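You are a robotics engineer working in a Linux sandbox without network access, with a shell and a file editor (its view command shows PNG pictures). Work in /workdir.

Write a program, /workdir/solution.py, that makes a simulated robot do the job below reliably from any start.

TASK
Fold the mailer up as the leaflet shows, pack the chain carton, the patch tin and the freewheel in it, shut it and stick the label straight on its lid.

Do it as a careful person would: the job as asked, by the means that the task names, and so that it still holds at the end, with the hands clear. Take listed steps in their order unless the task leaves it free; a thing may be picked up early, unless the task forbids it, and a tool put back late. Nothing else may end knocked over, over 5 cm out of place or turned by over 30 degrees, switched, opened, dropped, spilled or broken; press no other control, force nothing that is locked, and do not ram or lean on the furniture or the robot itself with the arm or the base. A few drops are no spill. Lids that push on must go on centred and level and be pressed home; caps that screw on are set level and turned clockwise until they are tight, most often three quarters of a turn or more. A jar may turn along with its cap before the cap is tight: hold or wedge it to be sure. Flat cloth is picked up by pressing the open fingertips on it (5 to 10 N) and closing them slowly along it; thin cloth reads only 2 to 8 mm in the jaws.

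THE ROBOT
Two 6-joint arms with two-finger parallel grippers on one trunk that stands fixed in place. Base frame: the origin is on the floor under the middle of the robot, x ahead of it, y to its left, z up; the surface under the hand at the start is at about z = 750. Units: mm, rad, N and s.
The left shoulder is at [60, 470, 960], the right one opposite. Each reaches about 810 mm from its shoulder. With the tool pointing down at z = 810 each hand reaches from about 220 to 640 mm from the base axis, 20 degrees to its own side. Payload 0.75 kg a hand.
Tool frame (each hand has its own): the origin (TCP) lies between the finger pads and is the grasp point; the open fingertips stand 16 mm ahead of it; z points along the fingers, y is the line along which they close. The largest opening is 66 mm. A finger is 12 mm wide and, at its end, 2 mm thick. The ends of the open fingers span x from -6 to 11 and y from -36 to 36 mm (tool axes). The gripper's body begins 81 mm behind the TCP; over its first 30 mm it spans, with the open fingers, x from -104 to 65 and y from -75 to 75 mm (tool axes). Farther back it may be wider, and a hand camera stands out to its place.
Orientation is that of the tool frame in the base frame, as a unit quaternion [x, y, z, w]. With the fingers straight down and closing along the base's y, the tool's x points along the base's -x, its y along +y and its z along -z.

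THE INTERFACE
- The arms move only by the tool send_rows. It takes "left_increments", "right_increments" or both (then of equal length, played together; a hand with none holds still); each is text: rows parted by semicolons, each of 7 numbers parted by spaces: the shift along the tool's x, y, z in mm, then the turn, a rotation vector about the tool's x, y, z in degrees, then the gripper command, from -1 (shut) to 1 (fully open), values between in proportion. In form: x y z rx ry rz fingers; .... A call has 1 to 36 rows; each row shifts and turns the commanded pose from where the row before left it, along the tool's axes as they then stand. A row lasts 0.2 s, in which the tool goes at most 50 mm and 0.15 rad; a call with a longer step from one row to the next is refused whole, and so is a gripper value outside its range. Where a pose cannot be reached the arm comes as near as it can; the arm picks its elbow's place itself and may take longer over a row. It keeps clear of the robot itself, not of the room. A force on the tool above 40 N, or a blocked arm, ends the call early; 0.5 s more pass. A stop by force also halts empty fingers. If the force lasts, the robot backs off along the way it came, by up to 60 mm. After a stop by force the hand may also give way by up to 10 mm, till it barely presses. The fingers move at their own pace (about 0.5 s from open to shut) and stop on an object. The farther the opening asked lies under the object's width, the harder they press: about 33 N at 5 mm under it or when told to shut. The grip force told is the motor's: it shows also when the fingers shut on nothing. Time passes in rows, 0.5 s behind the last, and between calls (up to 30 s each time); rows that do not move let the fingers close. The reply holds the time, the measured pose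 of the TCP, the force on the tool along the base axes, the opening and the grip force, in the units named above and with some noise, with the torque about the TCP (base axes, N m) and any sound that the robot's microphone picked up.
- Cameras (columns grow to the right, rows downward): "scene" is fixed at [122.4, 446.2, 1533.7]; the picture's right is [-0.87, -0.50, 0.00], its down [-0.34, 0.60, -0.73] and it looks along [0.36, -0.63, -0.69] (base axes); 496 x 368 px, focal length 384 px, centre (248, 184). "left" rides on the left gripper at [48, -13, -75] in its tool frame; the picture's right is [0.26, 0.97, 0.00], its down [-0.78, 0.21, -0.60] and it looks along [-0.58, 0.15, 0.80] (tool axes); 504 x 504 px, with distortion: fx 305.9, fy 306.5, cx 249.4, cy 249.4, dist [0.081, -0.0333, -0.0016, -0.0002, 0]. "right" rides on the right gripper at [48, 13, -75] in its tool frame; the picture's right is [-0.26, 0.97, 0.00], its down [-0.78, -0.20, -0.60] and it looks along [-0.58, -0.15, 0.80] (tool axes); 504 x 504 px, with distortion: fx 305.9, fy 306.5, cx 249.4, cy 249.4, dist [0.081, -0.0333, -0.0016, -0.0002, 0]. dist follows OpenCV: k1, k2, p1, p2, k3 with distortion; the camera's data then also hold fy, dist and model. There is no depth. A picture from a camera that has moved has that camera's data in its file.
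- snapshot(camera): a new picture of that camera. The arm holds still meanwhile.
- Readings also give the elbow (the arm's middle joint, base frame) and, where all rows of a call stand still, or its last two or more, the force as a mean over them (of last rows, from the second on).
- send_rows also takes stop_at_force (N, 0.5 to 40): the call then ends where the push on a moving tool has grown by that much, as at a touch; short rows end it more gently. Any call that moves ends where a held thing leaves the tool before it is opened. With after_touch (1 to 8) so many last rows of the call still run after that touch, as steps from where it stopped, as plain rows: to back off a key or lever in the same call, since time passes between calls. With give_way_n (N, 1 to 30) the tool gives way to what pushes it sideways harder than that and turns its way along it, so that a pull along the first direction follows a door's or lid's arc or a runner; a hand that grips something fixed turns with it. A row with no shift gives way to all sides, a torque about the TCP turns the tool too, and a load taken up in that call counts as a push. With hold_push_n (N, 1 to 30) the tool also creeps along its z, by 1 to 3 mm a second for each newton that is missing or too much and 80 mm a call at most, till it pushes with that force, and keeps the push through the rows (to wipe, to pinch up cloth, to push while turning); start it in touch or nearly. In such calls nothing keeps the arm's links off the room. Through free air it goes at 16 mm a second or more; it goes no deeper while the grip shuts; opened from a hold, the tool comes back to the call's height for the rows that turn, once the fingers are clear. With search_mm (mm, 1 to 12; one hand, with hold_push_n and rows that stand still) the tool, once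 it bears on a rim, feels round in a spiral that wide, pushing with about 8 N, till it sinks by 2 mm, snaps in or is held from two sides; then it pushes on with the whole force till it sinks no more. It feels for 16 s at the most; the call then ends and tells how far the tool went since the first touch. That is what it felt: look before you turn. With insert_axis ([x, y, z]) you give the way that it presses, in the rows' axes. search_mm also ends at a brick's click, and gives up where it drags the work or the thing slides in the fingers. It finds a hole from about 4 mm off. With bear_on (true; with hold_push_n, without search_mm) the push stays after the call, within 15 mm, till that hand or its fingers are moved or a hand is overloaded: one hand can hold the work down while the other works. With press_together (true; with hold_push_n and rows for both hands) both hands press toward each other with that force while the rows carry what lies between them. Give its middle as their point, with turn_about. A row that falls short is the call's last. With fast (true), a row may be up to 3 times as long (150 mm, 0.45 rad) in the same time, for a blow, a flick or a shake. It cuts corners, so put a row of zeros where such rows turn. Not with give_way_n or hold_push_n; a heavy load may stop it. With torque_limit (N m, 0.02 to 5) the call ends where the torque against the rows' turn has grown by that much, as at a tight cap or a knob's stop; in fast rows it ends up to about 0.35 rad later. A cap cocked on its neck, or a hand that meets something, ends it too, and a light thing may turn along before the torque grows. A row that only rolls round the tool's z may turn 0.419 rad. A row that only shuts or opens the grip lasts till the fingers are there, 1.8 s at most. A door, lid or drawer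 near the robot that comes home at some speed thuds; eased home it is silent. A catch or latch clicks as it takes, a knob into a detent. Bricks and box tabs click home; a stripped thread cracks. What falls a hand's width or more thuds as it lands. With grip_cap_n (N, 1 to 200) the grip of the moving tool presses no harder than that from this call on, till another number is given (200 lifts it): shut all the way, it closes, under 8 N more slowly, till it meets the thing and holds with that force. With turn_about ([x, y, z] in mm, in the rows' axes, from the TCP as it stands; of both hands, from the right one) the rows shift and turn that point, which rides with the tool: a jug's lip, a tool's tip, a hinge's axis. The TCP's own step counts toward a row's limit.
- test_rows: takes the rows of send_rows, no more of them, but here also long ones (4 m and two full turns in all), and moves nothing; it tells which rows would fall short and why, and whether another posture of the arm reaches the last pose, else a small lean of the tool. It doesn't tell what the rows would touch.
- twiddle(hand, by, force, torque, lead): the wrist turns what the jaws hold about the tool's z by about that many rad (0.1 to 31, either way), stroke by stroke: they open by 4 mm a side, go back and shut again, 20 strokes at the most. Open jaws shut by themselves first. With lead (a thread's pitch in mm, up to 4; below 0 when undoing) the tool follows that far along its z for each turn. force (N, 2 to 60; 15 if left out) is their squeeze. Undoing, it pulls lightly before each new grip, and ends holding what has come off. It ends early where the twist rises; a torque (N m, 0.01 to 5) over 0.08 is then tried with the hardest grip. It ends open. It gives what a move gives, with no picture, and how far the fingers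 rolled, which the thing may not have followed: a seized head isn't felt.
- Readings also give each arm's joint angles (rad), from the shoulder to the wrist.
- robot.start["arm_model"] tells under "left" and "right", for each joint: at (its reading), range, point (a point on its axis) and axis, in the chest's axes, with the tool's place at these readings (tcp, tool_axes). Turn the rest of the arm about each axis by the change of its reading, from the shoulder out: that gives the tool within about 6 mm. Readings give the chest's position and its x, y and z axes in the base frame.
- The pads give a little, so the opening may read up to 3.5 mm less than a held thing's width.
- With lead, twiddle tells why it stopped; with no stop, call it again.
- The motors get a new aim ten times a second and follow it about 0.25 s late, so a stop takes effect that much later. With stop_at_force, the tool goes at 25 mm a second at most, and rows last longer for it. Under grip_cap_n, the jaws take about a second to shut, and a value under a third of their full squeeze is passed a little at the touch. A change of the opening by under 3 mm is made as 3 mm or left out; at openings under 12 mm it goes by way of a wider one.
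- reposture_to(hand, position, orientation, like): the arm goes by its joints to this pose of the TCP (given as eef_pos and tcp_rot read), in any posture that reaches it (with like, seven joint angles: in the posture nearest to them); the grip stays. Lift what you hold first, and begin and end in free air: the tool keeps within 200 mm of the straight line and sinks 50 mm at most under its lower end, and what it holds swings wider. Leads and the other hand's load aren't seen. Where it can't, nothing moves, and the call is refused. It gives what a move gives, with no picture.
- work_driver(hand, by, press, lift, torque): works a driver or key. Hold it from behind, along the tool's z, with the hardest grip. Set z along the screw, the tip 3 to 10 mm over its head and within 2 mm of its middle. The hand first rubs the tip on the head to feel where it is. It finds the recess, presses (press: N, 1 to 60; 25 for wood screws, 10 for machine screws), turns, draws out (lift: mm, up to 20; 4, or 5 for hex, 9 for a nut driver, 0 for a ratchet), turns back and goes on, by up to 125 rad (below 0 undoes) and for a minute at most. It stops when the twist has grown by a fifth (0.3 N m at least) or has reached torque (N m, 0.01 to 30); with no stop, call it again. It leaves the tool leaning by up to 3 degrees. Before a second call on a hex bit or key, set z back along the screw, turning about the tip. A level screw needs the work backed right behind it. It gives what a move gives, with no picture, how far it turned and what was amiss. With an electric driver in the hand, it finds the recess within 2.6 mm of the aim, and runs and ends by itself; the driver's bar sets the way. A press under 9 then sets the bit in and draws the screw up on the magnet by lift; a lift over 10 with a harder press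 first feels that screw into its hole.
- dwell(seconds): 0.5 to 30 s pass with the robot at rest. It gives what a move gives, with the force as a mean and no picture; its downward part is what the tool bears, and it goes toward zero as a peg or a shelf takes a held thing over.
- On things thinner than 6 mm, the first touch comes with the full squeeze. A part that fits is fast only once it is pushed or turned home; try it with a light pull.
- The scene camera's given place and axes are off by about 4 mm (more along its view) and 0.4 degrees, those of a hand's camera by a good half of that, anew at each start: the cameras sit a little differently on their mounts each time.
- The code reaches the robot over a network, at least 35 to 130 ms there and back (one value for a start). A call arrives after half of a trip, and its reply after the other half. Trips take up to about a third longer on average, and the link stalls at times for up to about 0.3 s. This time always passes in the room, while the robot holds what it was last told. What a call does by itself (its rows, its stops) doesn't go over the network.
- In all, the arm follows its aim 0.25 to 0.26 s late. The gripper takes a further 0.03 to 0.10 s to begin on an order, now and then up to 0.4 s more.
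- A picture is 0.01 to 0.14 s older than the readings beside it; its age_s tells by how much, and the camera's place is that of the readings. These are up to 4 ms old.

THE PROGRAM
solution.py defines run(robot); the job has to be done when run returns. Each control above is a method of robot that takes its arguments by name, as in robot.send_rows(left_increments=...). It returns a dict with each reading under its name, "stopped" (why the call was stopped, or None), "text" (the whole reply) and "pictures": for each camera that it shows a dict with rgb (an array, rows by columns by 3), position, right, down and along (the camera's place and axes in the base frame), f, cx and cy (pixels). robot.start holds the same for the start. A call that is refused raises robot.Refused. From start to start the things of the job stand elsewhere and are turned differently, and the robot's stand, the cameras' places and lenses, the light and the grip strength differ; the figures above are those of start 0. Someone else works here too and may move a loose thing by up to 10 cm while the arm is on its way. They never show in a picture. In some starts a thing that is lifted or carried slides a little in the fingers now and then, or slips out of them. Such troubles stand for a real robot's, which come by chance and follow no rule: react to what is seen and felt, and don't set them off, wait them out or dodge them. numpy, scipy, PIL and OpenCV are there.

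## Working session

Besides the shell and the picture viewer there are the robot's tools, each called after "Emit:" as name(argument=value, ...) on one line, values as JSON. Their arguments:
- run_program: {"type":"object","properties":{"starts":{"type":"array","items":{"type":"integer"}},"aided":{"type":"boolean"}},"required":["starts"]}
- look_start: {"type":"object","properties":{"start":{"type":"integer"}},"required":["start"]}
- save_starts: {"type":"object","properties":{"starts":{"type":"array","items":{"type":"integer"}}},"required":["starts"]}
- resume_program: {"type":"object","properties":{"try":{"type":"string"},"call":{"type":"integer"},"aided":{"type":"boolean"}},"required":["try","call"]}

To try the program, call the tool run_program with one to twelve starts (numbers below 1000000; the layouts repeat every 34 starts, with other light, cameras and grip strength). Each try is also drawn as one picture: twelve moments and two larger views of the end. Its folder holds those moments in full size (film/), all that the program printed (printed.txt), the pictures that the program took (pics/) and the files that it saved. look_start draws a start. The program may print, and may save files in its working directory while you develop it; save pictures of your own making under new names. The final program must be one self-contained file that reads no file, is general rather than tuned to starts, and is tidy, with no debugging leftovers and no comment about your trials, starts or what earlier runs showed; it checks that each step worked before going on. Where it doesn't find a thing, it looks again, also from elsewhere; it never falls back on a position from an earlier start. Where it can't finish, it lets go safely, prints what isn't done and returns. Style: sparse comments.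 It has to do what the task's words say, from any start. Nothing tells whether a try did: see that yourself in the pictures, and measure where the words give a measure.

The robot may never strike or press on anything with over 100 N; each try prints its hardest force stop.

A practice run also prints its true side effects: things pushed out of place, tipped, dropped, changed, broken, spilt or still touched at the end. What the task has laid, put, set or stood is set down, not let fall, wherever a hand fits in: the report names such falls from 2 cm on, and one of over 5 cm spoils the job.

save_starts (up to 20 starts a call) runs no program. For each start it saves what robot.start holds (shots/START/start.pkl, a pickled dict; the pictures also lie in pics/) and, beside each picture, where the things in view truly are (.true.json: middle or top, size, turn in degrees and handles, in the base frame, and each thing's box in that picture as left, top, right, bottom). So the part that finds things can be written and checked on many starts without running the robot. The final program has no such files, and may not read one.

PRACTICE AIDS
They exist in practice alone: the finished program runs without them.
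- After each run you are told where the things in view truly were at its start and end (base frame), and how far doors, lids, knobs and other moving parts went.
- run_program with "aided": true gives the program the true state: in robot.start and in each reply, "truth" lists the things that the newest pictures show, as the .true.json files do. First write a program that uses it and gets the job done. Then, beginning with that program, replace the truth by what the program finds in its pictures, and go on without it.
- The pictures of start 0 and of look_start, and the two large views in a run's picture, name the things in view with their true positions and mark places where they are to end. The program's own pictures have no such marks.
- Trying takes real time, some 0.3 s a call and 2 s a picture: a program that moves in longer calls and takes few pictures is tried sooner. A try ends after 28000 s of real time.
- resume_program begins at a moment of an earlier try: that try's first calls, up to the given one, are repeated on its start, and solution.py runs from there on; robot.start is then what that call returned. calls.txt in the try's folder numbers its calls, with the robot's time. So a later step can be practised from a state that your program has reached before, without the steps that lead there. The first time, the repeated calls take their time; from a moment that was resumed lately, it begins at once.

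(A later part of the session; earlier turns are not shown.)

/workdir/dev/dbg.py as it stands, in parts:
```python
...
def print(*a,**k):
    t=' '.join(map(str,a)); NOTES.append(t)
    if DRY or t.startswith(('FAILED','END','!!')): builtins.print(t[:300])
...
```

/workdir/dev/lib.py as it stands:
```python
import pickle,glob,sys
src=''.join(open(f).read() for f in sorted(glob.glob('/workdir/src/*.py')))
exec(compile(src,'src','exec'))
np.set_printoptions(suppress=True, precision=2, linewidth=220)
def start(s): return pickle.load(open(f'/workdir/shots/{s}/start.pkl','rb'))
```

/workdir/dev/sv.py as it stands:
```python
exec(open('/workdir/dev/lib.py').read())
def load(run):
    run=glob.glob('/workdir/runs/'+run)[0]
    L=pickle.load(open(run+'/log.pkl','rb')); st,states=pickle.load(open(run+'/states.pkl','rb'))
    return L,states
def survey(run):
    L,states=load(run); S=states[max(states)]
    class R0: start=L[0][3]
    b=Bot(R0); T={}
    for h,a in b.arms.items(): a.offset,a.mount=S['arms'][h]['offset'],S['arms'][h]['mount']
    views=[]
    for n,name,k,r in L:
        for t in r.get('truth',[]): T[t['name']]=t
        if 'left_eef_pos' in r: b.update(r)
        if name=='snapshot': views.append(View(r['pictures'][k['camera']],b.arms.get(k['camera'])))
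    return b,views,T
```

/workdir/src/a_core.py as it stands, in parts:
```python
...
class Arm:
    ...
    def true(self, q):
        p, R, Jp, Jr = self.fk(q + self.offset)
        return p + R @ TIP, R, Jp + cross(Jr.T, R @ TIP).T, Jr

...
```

```bash
cd /workdir && cat src/i_label.py src/j_job.py; cat dev/dbg.py dev/mk.py dev/e48.py dev/ed.py
```

```text
FEEDER, LID = 75, 63.5
HAND_CORNERS = np.array([c for box in (*BULK, ((-35, -40, -310), (30, 40, -215))) for c in product(*np.transpose(box))])
LABEL_VIEWS = (.22, -.39, 2.1, -.27, .7, 2.87), (.79, -.07, 1.43, .26, 1.9, 1.43)
# A pinch on the label's free end: the fingertips' place on the label, and the fingers' angle to its length
Pinch = namedtuple('Pinch', 'along across slant', defaults=(-33, 0, 0))


def label_grip(place, pinch, pitch, x, z):
    return place((pinch.along + x, pinch.across, z)), place.R @ rot(EY, pitch) @ rot(EZ, pinch.slant) @ frame(EX, EZ)


def peeling(place, pinch, pitch):
    way = [label_grip(place, pinch, pitch, x, FEEDER + z) for x, z in ((0, 2), (4, 21), (18, 45), (30, 85))]
    return [(way[0][0] - 40 * way[0][1][:, 2], way[0][1])] + way


def laying(goal, pinch, pitch):
    """The label's far end touches first, and the hand comes down round it."""
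    r = 42.5 - pinch.along
    return [label_grip(goal, pinch, pitch, r - (r - slack) * cosd(a), LID + (r - slack) * sind(a))
            for a, slack in ((pitch + 5, 0), (30, 1), (18, 2), (4, 1))]


class Labeller(Packer):
    def __init__(self, robot):
        super().__init__(robot)
        self.wall, self.label_grip, self.label_laid = None, None, False

    def find_label(self):
        """The label's place on the feeder; its x axis points away from the free end."""
        for q in LABEL_VIEWS:
            self.swing(right=[q])
            view = self.look('right')
            score, place = find_pattern(view, 'label', FEEDER, Place(450, -470, 0), 240)
            if score > .9:
                self.wall = room_right(view, place)
                return place
        raise Failed('the label is not to be seen')

    def awkwardness(self, way):
        """How badly a way suits the right arm: its wrist should be neither straight nor upside down, and off the wall."""
        room = min((p + HAND_CORNERS @ R.T)[:, 1].min() for p, R in way) - self.wall
        if min(room, *(gap(p, R, TRUNK_EDGE) for p, R in way)) < 10:
            return np.inf
        postures = [self.arms['right'].posture(p, R) for p, R in (way[0], way[-1])]
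        if any(q is None for q in postures):
            return np.inf
        q = np.array(postures)
        strain = np.maximum(np.r_[.45 - q[:, 4].min(), np.abs(q[:, [3, 5]]).max(0) - (2.3, 2.8), np.ptp(q, axis=0).max() - .8], 0).sum()
        return 100 * strain + 2 * max(30 - room, 0)

    def best_pitch(self, way, place, pinch):
        return min((self.awkwardness(way(place, pinch, pitch)) + abs(pitch - 35), pitch) for pitch in range(25, 61, 5))

    def label_goal(self):
        return Place(*self.at(1, 20, 1, 0)[:2], self.box.xyt[2] + np.pi / 2)

    def choose_pinch(self, place):
        options = []
        for pinch in (Pinch(slant=a) for a in range(-50, 51, 10)):
            cost, pitch = self.best_pitch(peeling, place, pinch)
            options.append((cost + self.best_pitch(laying, self.label_goal(), pinch)[0] + abs(pinch.slant - 10) / 3, pinch, pitch))
        self.note('grip %s' % (min(options),))
        if min(options)[0] == np.inf:
            raise Failed('the label is out of reach')
        return min(options)[1:]

    def peel_label(self):
        self.stand_by(1, height=190)
        place = self.find_label()
        pinch, pitch = self.choose_pinch(place)
        way = peeling(place, pinch, pitch)
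        self.reach(1, (*way[0], 30), 160)
        score, seen = find_pattern(self.look('right'), 'label', FEEDER, place, 24)
        self.note('close %.2f %s' % (score, (seen.xyt - place.xyt) * [1, 1, 57.3]))
        if score < .9 or np.linalg.norm(seen.origin - place.origin) > 7:
            raise Failed('the label is no longer where it was')
        self.do(1, way[1:2], 8, rest=1)
        self.do(1, [(None, None, 0)], rest=4)
        self.note('pinch')
        self.label_grip = pinch
        self.do(1, way[2:], 5, rest=1)

    def held_label(self):
        """Show the label to the other hand's camera, to see how it really lies in the fingers."""
        goal, pinch = self.label_goal(), self.label_grip
        self.reach(1, (*label_grip(goal, pinch, 30, 0, 150), 0), 160)
        tip, R = self.arms['right'].pose
        for along in (vec(-.15, -.45, -.88), vec(-.3, -.6, -.74)):
            self.reach(-1, (*self.aim_camera('left', tip + goal.R @ vec(30, 0, -20), goal.R @ along, 200, goal.R @ EY), 66), 200)
            view, found = self.look('left'), []
            for sag in range(-4, 17, 2):
                axes = R @ (rot(EY, -sag) @ rot(EZ, pinch.slant) @ frame(EX, EZ)).T
                found.append(find_in_plane(view, 'label', (tip - axes @ vec(pinch.along, pinch.across, 0), axes), 24))
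            score, (origin, axes) = max(found, key=lambda f: f[0])
            self.note('held %.2f %s' % (score, np.argmax([f[0] for f in found])))
            if score > .9:
                return Pinch(*((tip - origin) @ axes)[:2], np.degrees(np.arcsin(R[:, 2] @ axes[:, 1])))
        self.label_grip = None
        raise Failed('the label is not in the fingers')

    def lay_label(self, pinch):
        goal = self.label_goal()
        way = laying(goal, pinch, self.best_pitch(laying, goal, pinch)[1])
        self.go(15, right=[(way[0][0] + 10 * EZ, way[0][1])])
        self.do(1, way[:2], 3)
        self.label_grip, self.label_laid = None, True
        self.do(1, way[2:], 3, rest=1)
        self.note('laid')
        self.reach(-1, (self.at(1, 20, 22, 80), self.tool(-1, 40, 12, 94), 0), 120)
        self.do(-1, [(self.at(1, 20, 22, LID),), (None, None, None, -9 * EZ)], 8, rest=1)
        p = self.arms['right'].aim[0]
        self.do(1, [(None, None, 12), (None,), (None,), (p + self.towards(1, 0, -18, 1),), (p + self.towards(1, 0, -40, 12),)], 4, rest=2)
        self.note('out')
        self.do(-1, [(None, None, None, 0 * EZ), (self.at(1, 20, 22, 76),)], 10)
        self.stand_by(1)

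    def press_label(self):
        self.reach(-1, (self.at(1, -2, 36, LID + 12), self.tool(-1, 40, 12, 94), 0), LID + 12 if self.arms['left'].opening == 0 else 120)
        way = []
        for u, v in grid((-2, 20, 42), (36, 12, -12, -36)).reshape(-1, 2):
            over = self.at(1, u, v, LID + 10),
            way += [over, (self.at(1, u, v, LID),), (None, None, None, -6 * EZ), (None,), (None, None, None, 0 * EZ), over]
        self.do(-1, way, 8)

    def stick_label(self):
        if not self.label_laid:
            if not self.label_grip:
                self.peel_label()
                self.sense(-1)
            self.lay_label(self.held_label())
        self.press_label()
        self.sense(1, -1)

    def inspect_label(self):
        goal = self.label_goal()
        for h, q in product(HANDS, (STAND_BY, SECOND_VIEW)):
            self.swing(**{h: [q]})
            score, seen = find_pattern(self.look(h), 'label', LID, goal, 45)
            turn = (np.degrees(seen.xyt[2] - goal.xyt[2]) + 45) % 90 - 45
            self.note('label %.2f %s %.1f' % (score, seen.origin - goal.origin, turn))
            if score > .7:
                if abs(turn) > 6:
                    raise Failed('the label is askew')
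                return
        raise Failed('the label is not on the lid')


class Job(Labeller):
    def __init__(self, robot):
        super().__init__(robot)
        self.spot, self.ready = None, False

    def gauge(self, views, guess, reach, turn):
        """Measure the flat blank from several postures, and with it how the arms' readings are off."""
        shots, place = [], None
        for h, postures in views.items():
            for q in postures:
                self.swing(**{h: [q]})
                found = measure_blank(self.look(h), *((place, 75, 14) if place else (guess, reach, turn)))
                if found:
                    shots.append(found[0])
                    place = place or found[1]
            self.swing(**{h: [PARK]})
        if min(sum(view.arm is arm for view, _, _ in shots) for arm in self.arms.values()) < 2:
            raise Failed('the flat mailer is not to be seen')
        self.box, self.misfit = calibrate(shots, place)
        for arm in self.arms.values():
            arm.settle()

    def find_blank(self, guess):
        for q in FIRST_VIEWS['right'][1::-1] + FIRST_VIEWS['right'][2:]:
            self.swing(right=[q])
            found = measure_blank(self.look('right'), guess, 120, 30)
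            if found:
                self.box = locate(found[0])
                return
        raise Failed('the flat mailer is not to be seen')

    def slide_blank(self, spot):
        """Slide the flat blank to a spot with a fingertip of each hand."""
        left = min(vec((-120, 85, 4), (-190, 0, 4), (-120, -85, 4)),
                   key=lambda p: self.from_shoulder(-1, self.box(p)) + 3 * max(290 - self.box(p)[0], 0) - p[1] / 2)
        miss = spot.xyt - self.box.xyt
        miss[:2] += 4 * unit(miss[:2])
        places = [Place(*(self.box.xyt + miss * f)) for f in np.linspace(0, 1, 6)]
        ways = {HAND[s]: [(at(p), self.leaning(s, at(p))) for at in places] for s, p in ((-1, left), (1, (115, 85, 4)))}
        self.hop(110, **{h: (way[0][0] + 20 * EZ, way[0][1], 0) for h, way in ways.items()})
        self.move(10, **{h: [way[0], (None, None, None, -7 * EZ)] for h, way in ways.items()})
        self.move(10, 3, 1, **{h: way[1:] for h, way in ways.items()})
        self.go(25, **{h: [(None, None, None, 0 * EZ), (way[-1][0] + 60 * EZ,), (way[-1][0] + 90 * EZ, None, 66)] for h, way in ways.items()})

    def lay_out(self):
        """Clear the table and draw the flat blank to the spot that both hands reach."""
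        self.swing(left=[PARK], right=[PARK])
        if not self.box:
            self.gauge(dict(reversed(FIRST_VIEWS.items())), Place(340, -150, -np.pi / 2), 160, 50)
        else:
            self.find_blank(self.box)
        feeder = self.find_label().flat(grid(np.linspace(-30, 100, 8), (-60, 60)).reshape(-1, 2))
        self.swing(right=[PARK])
        back, self.left_edge = room_back_and_left(self.survey())
        x = min(back - 298, 348)
        y = (feeder[:, 1] + np.interp(feeder[:, 0] - x, (25, 90, 130), (335, 275, 200))).max()
        self.spot = Place(x, np.clip(y, -25, 10), -np.pi / 2)
        self.note('room %d %d %d spot %s' % (back, self.left_edge, self.wall, self.spot.origin))
        for attempt in range(6):
            self.clear_table(self.spot)
            self.swing(left=[PARK], right=[PARK])
            miss = self.spot.xyt - self.box.xyt
            if -5 < miss[0] < 6 and abs(miss[1]) < 9 and abs(miss[2]) < np.radians(2.5):
                return self.gauge({h: CLOSE_VIEWS + (STAND_BY,) for h in HANDS}, self.box, 60, 12)
            self.slide_blank(self.spot)
            self.swing(left=[PARK], right=[PARK])
            self.find_blank(self.spot)
            self.note('drawn')
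        raise Failed('the flat mailer does not slide into place')

    def centre(self):
        """Slide the mailer back to its spot if it has wandered: by its rolled wall, or under a fingertip of each hand."""
        for attempt in range(3):
            miss, shut = self.box.xyt - self.spot.xyt, self.folds['lid'] > 72
            near = max(-10, 322 - self.spot.xyt[0]) < miss[0] < 13 and abs(miss[1]) < 20 and abs(miss[2]) < np.radians(6)
            if near or self.label_grip or self.label_laid or 12 < self.folds['lid'] and not shut:
                return
            self.back_off()
            sides = (1,) if self.rolled[1] and not shut else (-1, 1)
            for s in sides:
                if shut:
                    self.hold(s, 70, -5, (35, 5, -130), LID + 2, 8)
                elif self.rolled[1]:
                    self.hold_side(s, push=0)
                else:
                    self.hold(s, *(45, 4, (15, -15, 177)) if self.folds[HAND[s] + ' outer'] > 10 else (125, 0, (25, 0, -130)), push=8)
            places = [Place(*xyt) for xyt in np.linspace(self.box.xyt, self.spot.xyt, 6)[1:]]
            grips = {HAND[s]: self.arms[HAND[s]].aim for s in sides}
            self.move(10, 3, 1, **{h: [(at(self.box.local(p)), at.R @ self.box.R.T @ R) for at in places] for h, (p, R) in grips.items()})
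            self.box = self.spot
            self.back_off()
            self.sense(1, -1)
            self.note('centred')

    def back_off(self):
        """Let go of the card and draw both hands back along their fingers."""
        self.put_back()
        rows = {}
        for h, arm in self.arms.items():
            grip = -1 if h == 'right' and self.label_grip else min((arm.width + 18) / 33 - 1, 1)
            step = -15 if arm.pose[0][2] < TABLE + 230 else 0
            rows[h + '_increments'] = '; '.join('0 0 %d 0 0 0 %.3f' % (z, grip) for z in [0] * 3 + [step] * 4 + [0])
            arm.opening = (grip + 1) * 33
        for attempt in range(3):
            self.update(self.robot.send_rows(**rows, grip_cap_n=200))
            if not self.reply['stopped']:
                break
        for arm in self.arms.values():
            arm.settle()
        self.stand_by(*[-1] if self.label_grip else [1, -1])

    def work(self, step, *args, loose=(), tries=4):
        """Do a step. After a mishap let go, look at what has become of things, and go on from there."""
        for attempt in range(tries):
            try:
                if attempt:
                    self.back_off()
                    self.look_again(loose)
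                if self.ready:
                    self.centre()
                return step(*args)
            except Failed as trouble:
                self.note('!! %s %s: %s' % (step.__name__, args, trouble))
                if attempt == tries - 1:
                    raise

    def look_again(self, loose):
        self.items = {}
        if self.ready:
            self.sense(*[-1] if self.label_grip else [1, -1], loose=loose)

    def fold(self):
        self.work(self.lay_out, tries=6)
        self.ready = True
        for s in (1, -1):
            self.work(self.fold_back_ear, s, loose=[HAND[s] + ' back ear'])
        front = ['front', 'left front ear', 'right front ear']
        self.work(self.raise_front, loose=front)
        self.work(self.overfold_front, loose=front)
        for s in (-1, 1):
            self.work(self.fold_front_ear, s, loose=front)
        for s, roll in ((1, self.roll_right_side), (-1, self.roll_left_side)):
            side = [HAND[s] + part for part in (' outer', ' top', ' inner')]
            self.work(self.lift_side, s, loose=side[:1])
            self.clicks = 0
            self.work(roll, loose=side + ['back', 'left back ear'] * (s == 1))

    def fill(self):
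        self.spot = Place(350, *self.spot.xyt[1:])
        self.work(self.bend_lid_back)
        self.items = {}
        for name in ITEMS:
            self.work(self.pack, name, tries=7)

    def close(self):
        self.work(self.shut, loose=['left wing', 'right wing'])

    def label(self):
        self.spot = Place(372, *self.spot.xyt[1:])
        self.work(self.stick_label)
        self.inspect_label()


import pickle, base64, copy, re
CHECK=False
np.set_printoptions(suppress=True, precision=1, linewidth=220)
RESUME=None
import builtins
NOTES=[]
def print(*a,**k):
    t=' '.join(map(str,a)); NOTES.append(t)
    if DRY or t.startswith(('FAILED','END','!!')): builtins.print(t[:300])
DRY=False; QUIET=(); PEEK=()
def pk(v): return ('N',tuple(v)) if isinstance(v,Pinch) else ('P',v.xyt) if isinstance(v,Place) else {k:pk(x) for k,x in v.items()} if isinstance(v,dict) else v
def unpk(v): return Pinch(*v[1]) if isinstance(v,tuple) and len(v)==2 and isinstance(v[0],str) and v[0]=='N' else Place(*v[1]) if isinstance(v,tuple) and len(v)==2 and isinstance(v[0],str) and v[0]=='P' else {k:unpk(x) for k,x in v.items()} if isinstance(v,dict) else v
class Log:
    def __init__(s, robot):
        s.r=robot; s.start=robot.start; s.Refused=robot.Refused; s.T={}; s.n=0; s.states={}; s.b=None; s.V={}; s.log=[]
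        if RESUME: s.n=RESUME['n']; s.start=RESUME['start']; s.T=RESUME['T']
        s.see(robot.start); s.log.append((s.n,'start',{},robot.start))
    def see(s,r):
        for t in r.get('truth',[]): s.T[t['name']]=t
        s.fresh={t['name'] for t in r.get('truth',[])}
    def __getattr__(s, n):
        def f(**k):
            if n=='send_rows' and CHECK:
                t=s.r.test_rows(**{a:v for a,v in k.items() if a.endswith('increments')})['text']; s.n+=1
                if 'every row' not in t: print('!!',s.n+1,re.sub(r'(row \d+), [\d, ]*',r'\1.. ',t)[:170])
            r=getattr(s.r,n)(**k); s.n+=1; s.log.append((s.n,n,k,r if n=='snapshot' else {a:v for a,v in r.items() if a!='pictures'})); s.see(r); s.keep(); return r
        return f
    def keep(s):
        if s.b: s.states[s.n]=copy.deepcopy(dict(arms={h:vars(a) for h,a in s.b.arms.items()},V=s.V,T=s.T,mem={k:pk(v) for k,v in vars(s.b).items() if k not in ('robot','reply','arms')}))
    def save(s):
        st=dict(s.start); st['pictures']={c:{k:v for k,v in p.items() if k!='rgb'} for c,p in st['pictures'].items()}
        open('notes.txt','w').write('\n'.join(NOTES)+'\n')
        pickle.dump(s.log,open('log.pkl','wb')); pickle.dump((st,s.states),open('states.pkl','wb'))
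    def place(s):
        m=s.T['mailer']; return Place(m['centre'][0],m['centre'][1],np.radians(m['yaw']))
    def angles(s):
        ab=lambda n:''.join(w[0] for w in n.split()[1:]).upper()
        m=s.T['mailer']
        return '[%d %d %d y%d t%d] '%(*m['centre'],m['yaw'],m['tilt'])+' '.join('%s%d'%(ab(n),round(t['now'])) for n,t in sorted(s.T.items()) if 'now' in t and abs(t['now'])>1.5 and n in s.fresh)
def side(b,s='right'):
    T=b.robot.T; a=[T['mailer %s %s'%(s,x)]['now'] for x in ('outer wall','wall top','inner wall')]; c=np.cumsum(a)
    print('   tab u%.1f z%.1f'%(93.3+cosd(c)@[63,6.8,64.3],1.3+sind(c)@[63,6.8,64.3]))
def say(b,place,tag='',hands=HANDS):
    o='%d %s'%(b.robot.n,tag)
    for h in hands:
        a=b.arms[h]; o+=' %s %s e%s F%s w%.0f'%(h[0],place.local(a.pose[0]),(a.pose[0]-a.aim[0])@place.R,np.round(a.force@place.R).astype(int),a.width)
    print(o,b.robot.angles() if 'mailer' in b.robot.T else '',' '.join(l[:70] for l in b.reply['text'].split('\n') if not l.startswith(('left','right','chest','clock'))))
def guarded(f):
    def run(robot):
        raw=robot.start; robot=Log(robot); b=robot.b=Dev(robot)
        if RESUME:
            for h,a in b.arms.items(): vars(a).update({k:v for k,v in RESUME['arms'][h].items() if k!='eye'})
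            robot.V=RESUME['V']; vars(b).update(unpk(RESUME.get('mem',{})))
            if 'left_eef_pos' in raw: b.update(raw)
        try: f(b,robot,robot.V)
        except Failed as e:
            import traceback; print('FAILED',robot.n,e,[f.name for f in traceback.extract_tb(e.__traceback__)][2:5])
        finally: print('END',robot.n,b.reply['clock'],robot.angles() if 'mailer' in robot.T else ''); robot.save()
    return run
NAMES={n:('mailer '+{'front':'front wall','back':'back wall','lid':'lid','flap':'tuck flap'}.get(n,n.replace('outer','outer wall').replace('inner','inner wall').replace('top','wall top').replace('wing','lid wing'))) for n in PANELS if n!='base'}
AB={n:''.join(w[0] for w in n.split()).upper() if ' ' in n else {'front':'F','back':'B','lid':'LID','flap':'FLAP'}.get(n) for n in PANELS}
AB.update({h+' '+e+' ear':h[0].upper()+e[0].upper() for h in HANDS for e in ('front','back')})
class Dev(Job):
    last='left'
    def note(s,tag,hands=None):
        s.robot.keep()
        if tag.startswith('!!'): print('!!',s.robot.n,tag[3:230]); return
        if not DRY and (tag not in QUIET) and s.box:
            if tag in PEEK: s.look(s.last)
            say(s,s.box,tag,[h for h in HANDS if h==s.last] if hands is None else hands)
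            if tag in ('squeezed','low','push') and 'mailer' in s.robot.T: side(s,s.last)
    def do(s,side,*a,**k):
        s.last=HAND[side]; Folder.do(s,side,*a,**k)
    def roll_side(s,x):
        if DRY: s.folds.update({HAND[x]+' '+n:0 for n in ('outer','top','inner')})
        Job.roll_side(s,x)
        if DRY: s.clicks=2
    def gauge(s,*a):
        Job.gauge(s,*a)
        if 'mailer' in s.robot.T:
            s.robot.V['d']=s.box.xyt-s.robot.place().xyt; print('cal',s.robot.V['d']*[1,1,57.3],np.abs(s.misfit).max(1))
    def survey(s):
        v=Job.survey(s); print(s.robot.n,'survey',{n[:5]:(*p.xyt[:2].astype(int).tolist(),int(p.xyt[2]*57.3)) for n,p in s.items.items()}); return v
    def sense(s,*sides,**k):
        if DRY:
            s.stand_by(*sides,height=k.get('height',150)); s.swing(**{HAND[x]:[SECOND_VIEW,STAND_BY] for x in sides}); return
        prior=s.box.xyt,dict(s.folds); s.score=0; s.views=0
        try: return Job.sense(s,*sides,**k)
        finally:
            s.robot.V.setdefault('senses',[]).append((s.robot.n,s.views,*prior))
            o=''
            if 'mailer' in s.robot.T:
                s.look('scene'); e=(s.box.xyt-here(s).xyt)*[1,1,57.3]
                o='err %s '%e+' '.join('%s%+d'%(AB[n],s.folds[n]-s.robot.T[t]['now']) for n,t in NAMES.items() if t in s.robot.fresh and abs(s.folds[n]-s.robot.T[t]['now'])>5)
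            s.note('== t%d v%d s%.2f %s |'%(s.reply['clock'],s.views,s.score,o),[])
def here(b):
    t=b.robot.place().xyt; return Place(*(t+b.robot.V.get('d',0)))
def item(b,n):
    t=b.robot.T[n]; return Place(*t['centre'][:2],np.radians(t['yaw']))
def inbox(b):
    for n in ITEMS:
        t=b.robot.T[n]; print('  ',n,b.box.local(vec(*t['centre'])),t['yaw']+90,t['tilt'],n in b.robot.fresh)
TRAY={'front':90,'back':90,**{h+' '+n:a for h in HANDS for n,a in (('outer',90),('top',86),('inner',94),('front ear',90),('back ear',90))}}
import sys,glob,pickle,base64,py_compile,zlib
# mk.py exp.py [run call]
s=''.join(open(f).read() for f in sorted(glob.glob('/workdir/src/*.py')))+open('/workdir/dev/dbg.py').read()
if len(sys.argv)>2:
    run=glob.glob('/workdir/runs/'+(sys.argv[2] if '_' in sys.argv[2] else '%03d_*'%int(sys.argv[2])))[0]; n=int(sys.argv[3])
    st,states=pickle.load(open(run+'/states.pkl','rb'))
    R=dict(states[n],n=n,start=st)
    s=s.replace('RESUME=None','import zlib\nRESUME=pickle.loads(zlib.decompress(base64.b64decode(%r)))'%base64.b64encode(zlib.compress(pickle.dumps(R))))
    print(run.split('/')[-1],n)
s+=open(sys.argv[1]).read()
open('/workdir/solution.py','w').write(s); py_compile.compile('/workdir/solution.py',doraise=True)
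QUIET=()
@guarded
def run(b,robot,V):
    b.fold()
    b.fill()
    b.close()
    b.label()
def sub(f,a,b,n=1):
    s=open(f).read(); assert s.count(a)>=1,(f,a); assert n==0 or s.count(a)==n,(f,a,s.count(a)); open(f,'w').write(s.replace(a,b))
def between(f,a,b,new):
    s=open(f).read(); i=s.index(a); j=s.index(b,i) if b else len(s); open(f,'w').write(s[:i]+new+s[j:])
```

```bash
cd /workdir && cat dev/nt.sh dev/calls.py dev/snap.py dev/vw.py | head -120; ls runs | tail -15; cut -c1-230 runs/097_start17/notes.txt | head -70
```

```text
# nt.sh run from to [pattern]: notes, shortened
awk -v a=$2 -v b=$3 '$1+0>=a && $1+0<=b' /workdir/runs/$1*/notes.txt | sed -E 's/  +/ /g; s/\[ /[/g; s/\. / /g' | grep -E "${4:-.}" | cut -c1-190
# calls.py run a b : readings of calls a..b in the blank's frame
import sys,glob,pickle
exec(open('/workdir/dev/lib.py').read())
run=glob.glob('/workdir/runs/'+sys.argv[1]+'*')[0]; L=pickle.load(open(run+'/log.pkl','rb')); np.set_printoptions(suppress=True,precision=1,linewidth=200)
for n,name,k,r in L:
    if int(sys.argv[2])<=n<=int(sys.argv[3]) and 'left_eef_pos' in r:
        m=[t for t in r.get('truth',[]) if t['name']=='mailer']; pl=Place(*m[0]['centre'][:2],np.radians(m[0]['yaw'])) if m else pl
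        o='%d %s %s'%(n,name,[int(x) for x in (*pl.xyt[:2],np.degrees(pl.xyt[2]))])
        for h in HANDS:
            if h+'_increments' in k:
                R=Rot.from_quat(r[h+'_tcp_rot']).as_matrix()
                o+=' %s%d %s F%s w%.0f'%(h[0],k[h+'_increments'].count(';')+1,pl.local(r[h+'_eef_pos']+R@TIP),np.array(r[h+'_force'])@pl.R,r[h+'_gripper_width'])
        print(o,r.get('stopped') and r['stopped'][:30] or '')
# snap.py scale run:call ... : snapshots (the first at or after that call) side by side
import sys,glob,pickle,cv2,numpy as np
k=float(sys.argv[1]); ims=[]; C={}
for a in sys.argv[2:]:
    r,c=a.split(':')[:2]; r=glob.glob('/workdir/runs/'+r)[0]
    if r not in C: C[r]=pickle.load(open(r+'/log.pkl','rb'))
    n,_,kw,rep=next(x for x in C[r] if x[0]>=int(c) and x[1]=='snapshot'); im=rep['pictures'][kw['camera']]['rgb'][...,::-1]
    im=np.pad(im,((0,504-im.shape[0]),(0,504-im.shape[1]),(0,0))); im=(255*(im/255.)**.75).astype(np.uint8); ims.append(im); print(n,kw['camera'],end='; ')
c=min(len(ims),3 if len(ims)!=4 else 2)
while len(ims)%c: ims.append(ims[0]*0)
im=np.vstack([np.hstack(ims[i:i+c]) for i in range(0,len(ims),c)])
cv2.imwrite('/workdir/tmp/m.png',cv2.resize(im,None,fx=k,fy=k,interpolation=cv2.INTER_CUBIC if k>1 else cv2.INTER_AREA))
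exec(open('/workdir/dev/sv.py').read())
import os
def allviews(run):
    """{call: (view, truth so far)}, states"""
    L,states=load(run); S=states[max(states)]
    st=pickle.load(open(glob.glob('/workdir/runs/'+run)[0]+'/states.pkl','rb'))[0]
    st['pictures']={c:dict(p,rgb=np.zeros((2,2,3))) for c,p in st['pictures'].items()}
    class R0: start=st
    b=Bot(R0); views={}; T={}
    for h,a in b.arms.items(): a.offset,a.mount=S['arms'][h]['offset'],S['arms'][h]['mount']
    for n,name,k,r in L:
        for t in r.get('truth',[]): T[t['name']]=dict(t,n=n)
        if 'left_eef_pos' in r: b.update(r)
        if name=='snapshot': views[n]=View(r['pictures'][k['camera']],b.arms.get(k['camera'])),dict(T)
    return views,states
def runs(g): return [os.path.basename(r) for r in sorted(glob.glob('/workdir/runs/'+g+'*'))]
def tile(view):
    im=np.ascontiguousarray((255*(view.pic['rgb'][...,::-1]/255.)**.75).astype(np.uint8)); return np.pad(im,((0,504-im.shape[0]),(0,504-im.shape[1]),(0,0)))
def overlay(view,place,folds,col=(0,0,255),im=None):
    if im is None: im=tile(view)
    P,_,seen=visible_edges(view.pose[0],place,folds,list(PANELS))
    for x in project(view.pic,P[seen],view.pose): cv2.circle(im,tuple(np.round(x*16).astype(int)),14,col,-1,cv2.LINE_AA,4)
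    return im
def sheet(ims,c=3,k=1):
    while len(ims)%c: ims.append(ims[0]*0)
    cv2.imwrite('/workdir/tmp/m.png',cv2.resize(np.vstack([np.hstack(ims[i:i+c]) for i in range(0,len(ims),c)]),None,fx=k,fy=k,interpolation=cv2.INTER_AREA))
NAMES={n:('mailer '+{'front':'front wall','back':'back wall','lid':'lid','flap':'tuck flap'}.get(n,n.replace('outer','outer wall').replace('inner','inner wall').replace('top','wall top').replace('wing','lid wing'))) for n in PANELS if n!='base'}
def senses(run):
    """(call, views, prior place, prior folds, true place, true folds, scene)"""
    V,states=allviews(run); S=states[max(states)]; out=[]
    for n,c,xyt,folds in S['V'].get('senses',[]):
        if n+1 in V:
            T=V[n+1][1]; m=T['mailer']
            out.append((n,[V[i][0] for i in range(n-c+1,n+1)],Place(*xyt),folds,Place(*(vec(*m['centre'][:2],np.radians(m['yaw']))+S['V']['d'])),
                        {k:T[t]['now'] for k,t in NAMES.items() if t in T and T[t]['n']>=n-c},V[n+1][0]))
    return out
096_start4
096_start5
096_start6
096_start8
096_start9
097_start1
097_start10
097_start12
097_start13
097_start17
097_start2
097_start22
097_start5
097_start8
097_start9
cal [ 1.3 -0.1 -0.3] [0.6 1.5 1.4 0.7 1.2 0.5 1.2 1.1]
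29 survey {'patch': (359, 294, 172), 'freew': (244, 156, 0), 'chain': (550, 93, 9)}
29 room 562 390 -421 spot [264. -25. 750.] l [-339.4 -111.8  325.9] e[-1.5  0.5  0.4] F[-1  9  2] w66 [291 -48 751 y-115 t0]  
31 close 1.98 [ 0.6 -0.3  0. ] l [-140.8 -111.4   69.7] e[-3.2  1.1  0.8] F[0 0 4] w66 [291 -48 751 y-115 t0]  
33 gripped l [-140.3 -133.3    3. ] e[-1.  -1.1  1. ] F[-2 -1  9] w19 [291 -48 751 y-115 t0]  
40 down 0 l [-448.1  159.6    4.2] e[ 0.2 -0.2  2.2] F[-3  5 11] w18 [291 -48 751 y-115 t0]  
43 close 1.40 [1.5 0.4 0. ] l [-225.7  158.7   70.6] e[ 0.8  3.6 -0. ] F[0 2 4] w65 [291 -48 751 y-115 t0]  
45 gripped l [-239.5  173.4    4.8] e[ 0.3 -0.8  0.8] F[ -5 -17   6] w52 [291 -48 751 y-115 t0]  
52 down 0 l [-394.    34.1    5. ] e[-1.1 -1.   1. ] F[ 0 -2  6] w52 [291 -48 751 y-115 t0]  
60 survey {'patch': (359, 295, -8), 'freew': (602, 289, 0), 'chain': (492, 293, 0)}
68 drawn l [-375.8   68.4  257.1] e[-1.8  2.7  0.4] F[ 1  3 -4] w66 [273 -22 752 y-97 t0]  
76 drawn l [-374.    90.8  256. ] e[-1.6  0.2 -0.7] F[ 1  2 -4] w66 [269 -24 752 y-94 t0]  
84 drawn l [-371.4  104.9  257.6] e[-0.7  0.9  0.9] F[ 1  3 -4] w66 [266 -25 751 y-93 t0]  
92 drawn l [-374.   114.3  257.2] e[-3.6  1.6  0.6] F[ 1  1 -3] w66 [264 -26 751 y-92 t0]  
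cal [ 2.  -0.6  0.1] [0.8 2.3 1.1 1.6 1.1 1.  1.4 2.  1.8 1.7 1.1 1.2]
132 == t313 v2 s0.16 err [ 2.  -0.9 -0.4]  | [266 -23 752 y-92 t0]  
132 centred r [228.5  87.8 163.5] e[0.9 0.4 1.1] F[ 2 -8 -1] w66 [266 -23 752 y-92 t0]  
145 == t348 v2 s0.16 err [ 1.  -1.4 -0.1]  | [265 -21 752 y-92 t0]  
145 centred r [230.   88.5 164.1] e[0.6 0.  1.8] F[ 2 -8  0] w66 [265 -21 752 y-92 t0]  
158 == t382 v2 s0.17 err [ 1.5 -0.9 -0.4]  | [265 -18 752 y-92 t0]  
158 centred r [232.6  89.9 164. ] e[0.1 0.8 1.7] F[ 1 -6  0] w66 [265 -18 752 y-92 t0]  
163 closed r [119.5  90.9   3.4] e[ 4.8 -0.6  0.2] F[18 -9  9] w50 [265 -18 752 y-92 t0]  
164 pried r [112.7  92.2  28.4] e[3.3 0.7 1.3] F[10 -2 -2] w49 [266 -18 752 y-92 t0] RBE28 
167 closed r [118.6  90.2   3.4] e[ 3.8 -1.3  0.2] F[15 -7  4] w47 [266 -18 752 y-92 t0] RBE7 
168 pried r [108.4  91.1  34.2] e[-2.  -0.5  2.8] F[-7  7 -4] w37 [266 -18 752 y-92 t0] RBE45 
169 stood r [91.3 84.8 37.6] e[1.3 2.3 0.3] F[ 8 -4  0] w3 [266 -18 752 y-92 t0] RBE86 
174 pressed r [37.4 85.9  9.6] e[ 1.2  1.9 -0.9] F[ 5 -2 10] w36 [266 -18 751 y-92 t0] RBE172 
179 == t441 v2 s0.16 err [ 0.5 -1.4 -0.6]  | [266 -17 751 y-92 t0] RBE102 
192 == t477 v2 s0.17 err [ 1.  -1.4 -0.9]  | [263 -17 752 y-91 t0] RBE102 
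192 centred r [234.9  91.  164.4] e[1.1 1.5 2.1] F[ 3 -7  0] w66 [263 -17 752 y-91 t0] RBE102 
205 == t512 v2 s0.17 err [ 1.  -1.4  0.4]  | [263 -11 752 y-92 t0] RBE102 
205 centred r [241.5  89.8 164.5] e[1.4 1.2 2.2] F[ 3 -9 -1] w66 [263 -11 752 y-92 t0] RBE102 
218 == t546 v2 s0.16 err [ 1.  -0.9 -0.6]  | [264 -15 752 y-91 t0] RBE102 
218 centred r [237.2  87.3 164.3] e[ 0.5 -0.2  1.9] F[ 3 -6  0] w66 [264 -15 752 y-91 t0] RBE102 
223 closed l [-118.9   91.2    3.7] e[-4.1 -0.3  0.5] F[-19 -12  14] w55 [265 -13 752 y-91 t0] RBE102 
224 pried l [-116.5   92.1   19.6] e[-7.   0.6 -7.6] F[-11  -2  -4] w55 [266 -13 752 y-92 t0] LBE18 RBE102 
227 closed l [-118.3   94.5    3.7] e[-3.5  3.   0.6] F[-17  -7  13] w55 [266 -13 752 y-92 t0] LBE3 RBE102 
228 pried l [-111.6   92.8   27.6] e[-1.2  1.3 -3.8] F[ 4  8 -3] w47 [266 -13 752 y-92 t0] LBE36 RBE102 
229 stood l [-91.3  85.   35.4] e[-1.3  2.5 -1.9] F[-8 -5  2] w2 [266 -13 752 y-92 t0] LBE90 RBE102 
234 pressed l [-38.3  87.    9.5] e[-2.1  3.  -1. ] F[-1 -1 11] w36 [266 -14 751 y-92 t0] LBE172 RBE102 
239 == t605 v2 s0.18 err [-0.  -0.9 -0.1]  | [265 -15 752 y-92 t0] LBE102 RBE102 
252 == t640 v2 s0.18 err [ 0.5 -1.4 -0.1]  | [265 -9 752 y-92 t0] LBE102 RBE102 
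252 centred r [241.8  90.4 164.7] e[0.4 1.1 2.3] F[ 3 -7  0] w66 [265 -9 752 y-92 t0] LBE102 RBE102 
265 == t675 v2 s0.18 err [-0.  -0.9 -0.4]  | [269 -16 752 y-91 t0] LBE102 RBE102 
265 centred r [237.1  83.8 165. ] e[1.  1.3 2.7] F[ 2 -5  1] w66 [269 -16 752 y-91 t0] LBE102 RBE102 
278 == t709 v2 s0.18 err [-0.  -0.9 -0.4]  | [269 -14 752 y-91 t0] LBE102 RBE102 
278 centred r [239.5  82.5 164.1] e[ 1.4 -0.1  1.8] F[ 2 -6  1] w66 [269 -14 752 y-91 t0] LBE102 RBE102 
283 closed l [-105.5  -75.1  152. ] e[ 9.3  1.4 78.2] F[ 0  1 -6] w0 [269 -14 752 y-91 t0] RBE102 
284 pried l [-100.2  -74.   177.9] e[ 9.3  2.5 80.1] F[ 0  1 -6] w0 [269 -14 752 y-91 t0] LBE102 RBE102 
287 closed l [-106.8  -74.6  155.8] e[ 8.   1.9 77.6] F[ 1  0 -6] w0 [269 -14 752 y-91 t0] RBE102 
288 pried l [-103.8  -76.1  187.7] e[ 6.6  0.4 81.3] F[ 9  2 -1] w0 [269 -14 752 y-91 t0] LBE102 RBE102 
289 stood l [-84.3 -76.8 116.4] e[ 5.7  4.  78.8] F[-8 -1  0] w0 [269 -14 752 y-91 t0] RBE102 
294 closed l [-106.   -75.8  156.4] e[ 8.8  0.7 78.3] F[ 2  0 -6] w0 [269 -14 752 y-91 t0] RBE102 
295 pried l [-105.   -76.   187.6] e[ 5.4  0.5 81.3] F[8 3 1] w0 [269 -14 752 y-91 t0] LBE102 RBE102 
296 stood l [-84.  -76.6 116.4] e[ 6.   4.2 78.8] F[-8  0  0] w0 [269 -14 752 y-91 t0] RBE102 
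301 closed l [-105.7  -73.3  155.7] e[ 9.1  3.2 78.1] F[ 4  2 -4] w0 [269 -14 752 y-91 t0] RBE102 
302 pried l [-103.5  -75.7  186.4] e[ 7.   0.8 80.6] F[9 3 0] w0 [269 -14 752 y-91 t0] LBE102 RBE102 
303 stood l [-84.9 -76.5 116.8] e[ 5.1  4.3 79.2] F[-8  0  1] w0 [269 -14 752 y-91 t0] RBE102 
!! 305 raise_front (): the card does not come up
315 == t821 v4 s0.20 err [-0.  -0.9 -0.4]  | [269 -14 752 y-91 t0] LBE102 RBE102 
328 == t858 v2 s0.21 err [ 1.  -1.4 -0.4]  | [266 -11 752 y-91 t0] LBE102 RBE102 
328 centred r [241.7  84.7 165.2] e[1.1 0.1 2.8] F[ 2 -7  1] w66 [266 -11 752 y-91 t0] LBE102 RBE102 
341 == t892 v2 s0.21 err [ 0.5 -1.4 -0.4]  | [268 -16 752 y-90 t0] LBE102 RBE102 
341 centred r [238.7  79.6 164.8] e[1.7 0.8 2.4] F[ 2 -5  1] w66 [268 -16 752 y-90 t0] LBE102 RBE102 
354 == t928 v2 s0.21 err [ 1.  -1.9  0.1]  | [268 -16 752 y-91 t0] LBE102 RBE102 
354 centred r [236.7  81.1 165. ] e[0.8 0.6 2.7] F[ 3 -8  0] w66 [268 -16 752 y-91 t0] LBE102 RBE102 
359 closed l [-109.1  -76.   151.6] e[ 5.7  0.5 76.8] F[ 1  1 -4] w0 [268 -16 752 y-91 t0] RBE102 
360 pried l [-102.3  -76.4  177.7] e[ 7.1  0.1 79. ] F[ 1  1 -6] w0 [268 -16 752 y-91 t0] LBE102 RBE102 
363 closed l [-108.8  -76.5  155.5] e[ 6.  -0.1 77.5] F[ 2  1 -5] w0 [268 -16 752 y-91 t0] RBE102 
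364 pried l [-106.7  -76.7  185.9] e[ 3.7 -0.2 79.6] F[9 3 0] w0 [268 -16 752 y-91 t0] LBE102 RBE102 
```

```bash
cd /workdir && cat dev/sv.py dev/lib.py; ls tmp/*.py | tr '\n' ' '; grep -h room runs/09[4-7]*/notes.txt | cut -c1-60; python - <<'E'
import json,glob
for s in range(34):
    T={}
    for f in glob.glob('shots/%d/pics/*.true.json'%s)+glob.glob('shots/%d/*.true.json'%s):
        d=json.load(open(f)); d=d if isinstance(d,list) else d.get('things',d)
        for t in d: T[t['name']]=t
    if s==0: print(list(T))
    print(s,[ (n[:6],[int(x) for x in t['centre'][:2]],int(t['yaw'])) for n,t in T.items() if 'leaf' in n or 'feeder' in n])
E
```

```text
exec(open('/workdir/dev/lib.py').read())
def load(run):
    run=glob.glob('/workdir/runs/'+run)[0]
    L=pickle.load(open(run+'/log.pkl','rb')); st,states=pickle.load(open(run+'/states.pkl','rb'))
    return L,states
def survey(run):
    L,states=load(run); S=states[max(states)]
    class R0: start=L[0][3]
    b=Bot(R0); T={}
    for h,a in b.arms.items(): a.offset,a.mount=S['arms'][h]['offset'],S['arms'][h]['mount']
    views=[]
    for n,name,k,r in L:
        for t in r.get('truth',[]): T[t['name']]=t
        if 'left_eef_pos' in r: b.update(r)
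        if name=='snapshot': views.append(View(r['pictures'][k['camera']],b.arms.get(k['camera'])))
    return b,views,T
import pickle,glob,sys
src=''.join(open(f).read() for f in sorted(glob.glob('/workdir/src/*.py')))
exec(compile(src,'src','exec'))
np.set_printoptions(suppress=True, precision=2, linewidth=220)
def start(s): return pickle.load(open(f'/workdir/shots/{s}/start.pkl','rb'))
tmp/a.py tmp/b.py tmp/lay.py tmp/t1.py tmp/t10.py tmp/t11.py tmp/t12.py tmp/t13.py tmp/t14.py tmp/t15.py tmp/t16.py tmp/t17.py tmp/t18.py tmp/t19.py tmp/t2.py tmp/t20.py tmp/t21.py tmp/t3.py tmp/t4.py tmp/t5.py tmp/t6.py tmp/t7.py tmp/t8.py tmp/t9.py tmp/top.py tmp/top2.py 26 room 673 393 l [-410.6    6.7  329.9] e[-0.7 -0.6  1.9] F
26 room 718 393 l [-441.6 -207.4  328.7] e[-1.2 -1.8  1.4] F
26 room 676 396 l [-367.4 -237.5  325.3] e[-0.4 -2.7  2.1] F
26 room 676 393 l [-339.6 -269.9  323.9] e[-1.1 -0.8 -0.8] F
26 room 718 390 l [-394.3 -208.2  328.1] e[ 3.1 -0.5  4.1] F
26 room 691 387 l [-397.8 -225.4  314. ] e[-1.1  0.2  1.1] F
26 room 703 396 l [-458.6  -65.9  319.9] e[ 1.1 -1.5  0.7] F
26 room 679 396 l [-407.6  185.6  320.5] e[-2.5  0.2  1.8] F
26 room 646 291 l [-499.6  -26.7  325.7] e[-1.8 -0.7  1.7] F
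26 room 718 396 l [-462.8  -74.7  326.9] e[-0.7  1.1  1.7] F
26 room 697 390 l [-365.4 -162.5  325.1] e[ 0.7 -0.2  2.8] F
26 room 676 345 l [-460.2  212.2  332.8] e[-1.9  0.8  2.1] F
29 room 673 393 -435 spot [348. -25. 750.] l [-411.8    6.  
29 room 718 390 -643 spot [348. -25. 750.] l [-440.1 -207.1 
29 room 625 294 -740 spot [327. -25. 750.] l [-434.1  295.3 
29 room 676 393 -638 spot [348. -25. 750.] l [-337.4 -271.7 
29 room 562 390 -421 spot [264. -25. 750.] l [-339.4 -111.8 
29 room 691 387 -643 spot [348. -25. 750.] l [-398.  -226.7 
29 room 673 396 -641 spot [348. -25. 750.] l [-421.7    1.  
29 room 646 291 -742 spot [348. -25. 750.] l [-499.7  -29.3 
29 room 697 390 -639 spot [348. -25. 750.] l [-364.1 -162.5 
29 room 676 345 -687 spot [348. -25. 750.] l [-459.   211.6 
49 room 676 345 -687 spot [348. -25. 750.] l [-458.6  210.6 
['mailer', 'chain carton', 'mailer inside', 'patch tin', 'freewheel', 'label', 'mailer right front ear', 'mailer right outer wall', 'mailer front wall', 'mailer right wall top', 'mailer right inner wall', 'mailer left inner wall', 'mailer left front ear', 'mailer right back ear', 'mailer left wall top', 'mailer back wall']
0 []
1 []
2 []
3 []
4 []
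5 [('label ', [426, -469], -100)]
6 []
7 []
8 []
9 []
10 []
11 []
12 []
13 []
14 []
15 []
16 []
17 []
18 []
19 []
20 []
21 []
22 []
23 []
24 []
25 []
26 []
27 []
28 []
29 []
30 []
31 []
32 [('label ', [427, -500], -100)]
33 []
```

```bash
cd /workdir && python dev/snap.py .75 097_start17:19 097_start17:21 097_start17:25 097_start17:27 097_start17:29 097_start1:19 && python dev/calls.py 097_start17 16 30 | cut -c1-60
```

```text
21 right; 21 right; 25 left; 27 left; 29 left; 21 right; 17 send_rows [291, -48, -115] l24 [-10.3 -59.1 166.9] F[-7.6
19 send_rows [291, -48, -115] l12 [-401.5  -79.1  251.2] F[-
20 send_rows [291, -48, -115] r21 [273.2 296.1 319.5] F[-4.7
22 send_rows [291, -48, -115] r21 [231.1 216.3 260. ] F[ 5.5
23 send_rows [291, -48, -115] l15 [-298.3  -79.4  168.2] F[0
24 send_rows [291, -48, -115] l28 [-231.6  109.2  268.3] F[-
26 send_rows [291, -48, -115] l24 [-198.7  -36.8  254.3] F[-
28 send_rows [291, -48, -115] l6 [-345.3 -112.5  321.2] F[-0
30 send_rows [291, -48, -115] l12 [-147.8 -109.1   68.2] F[0
```

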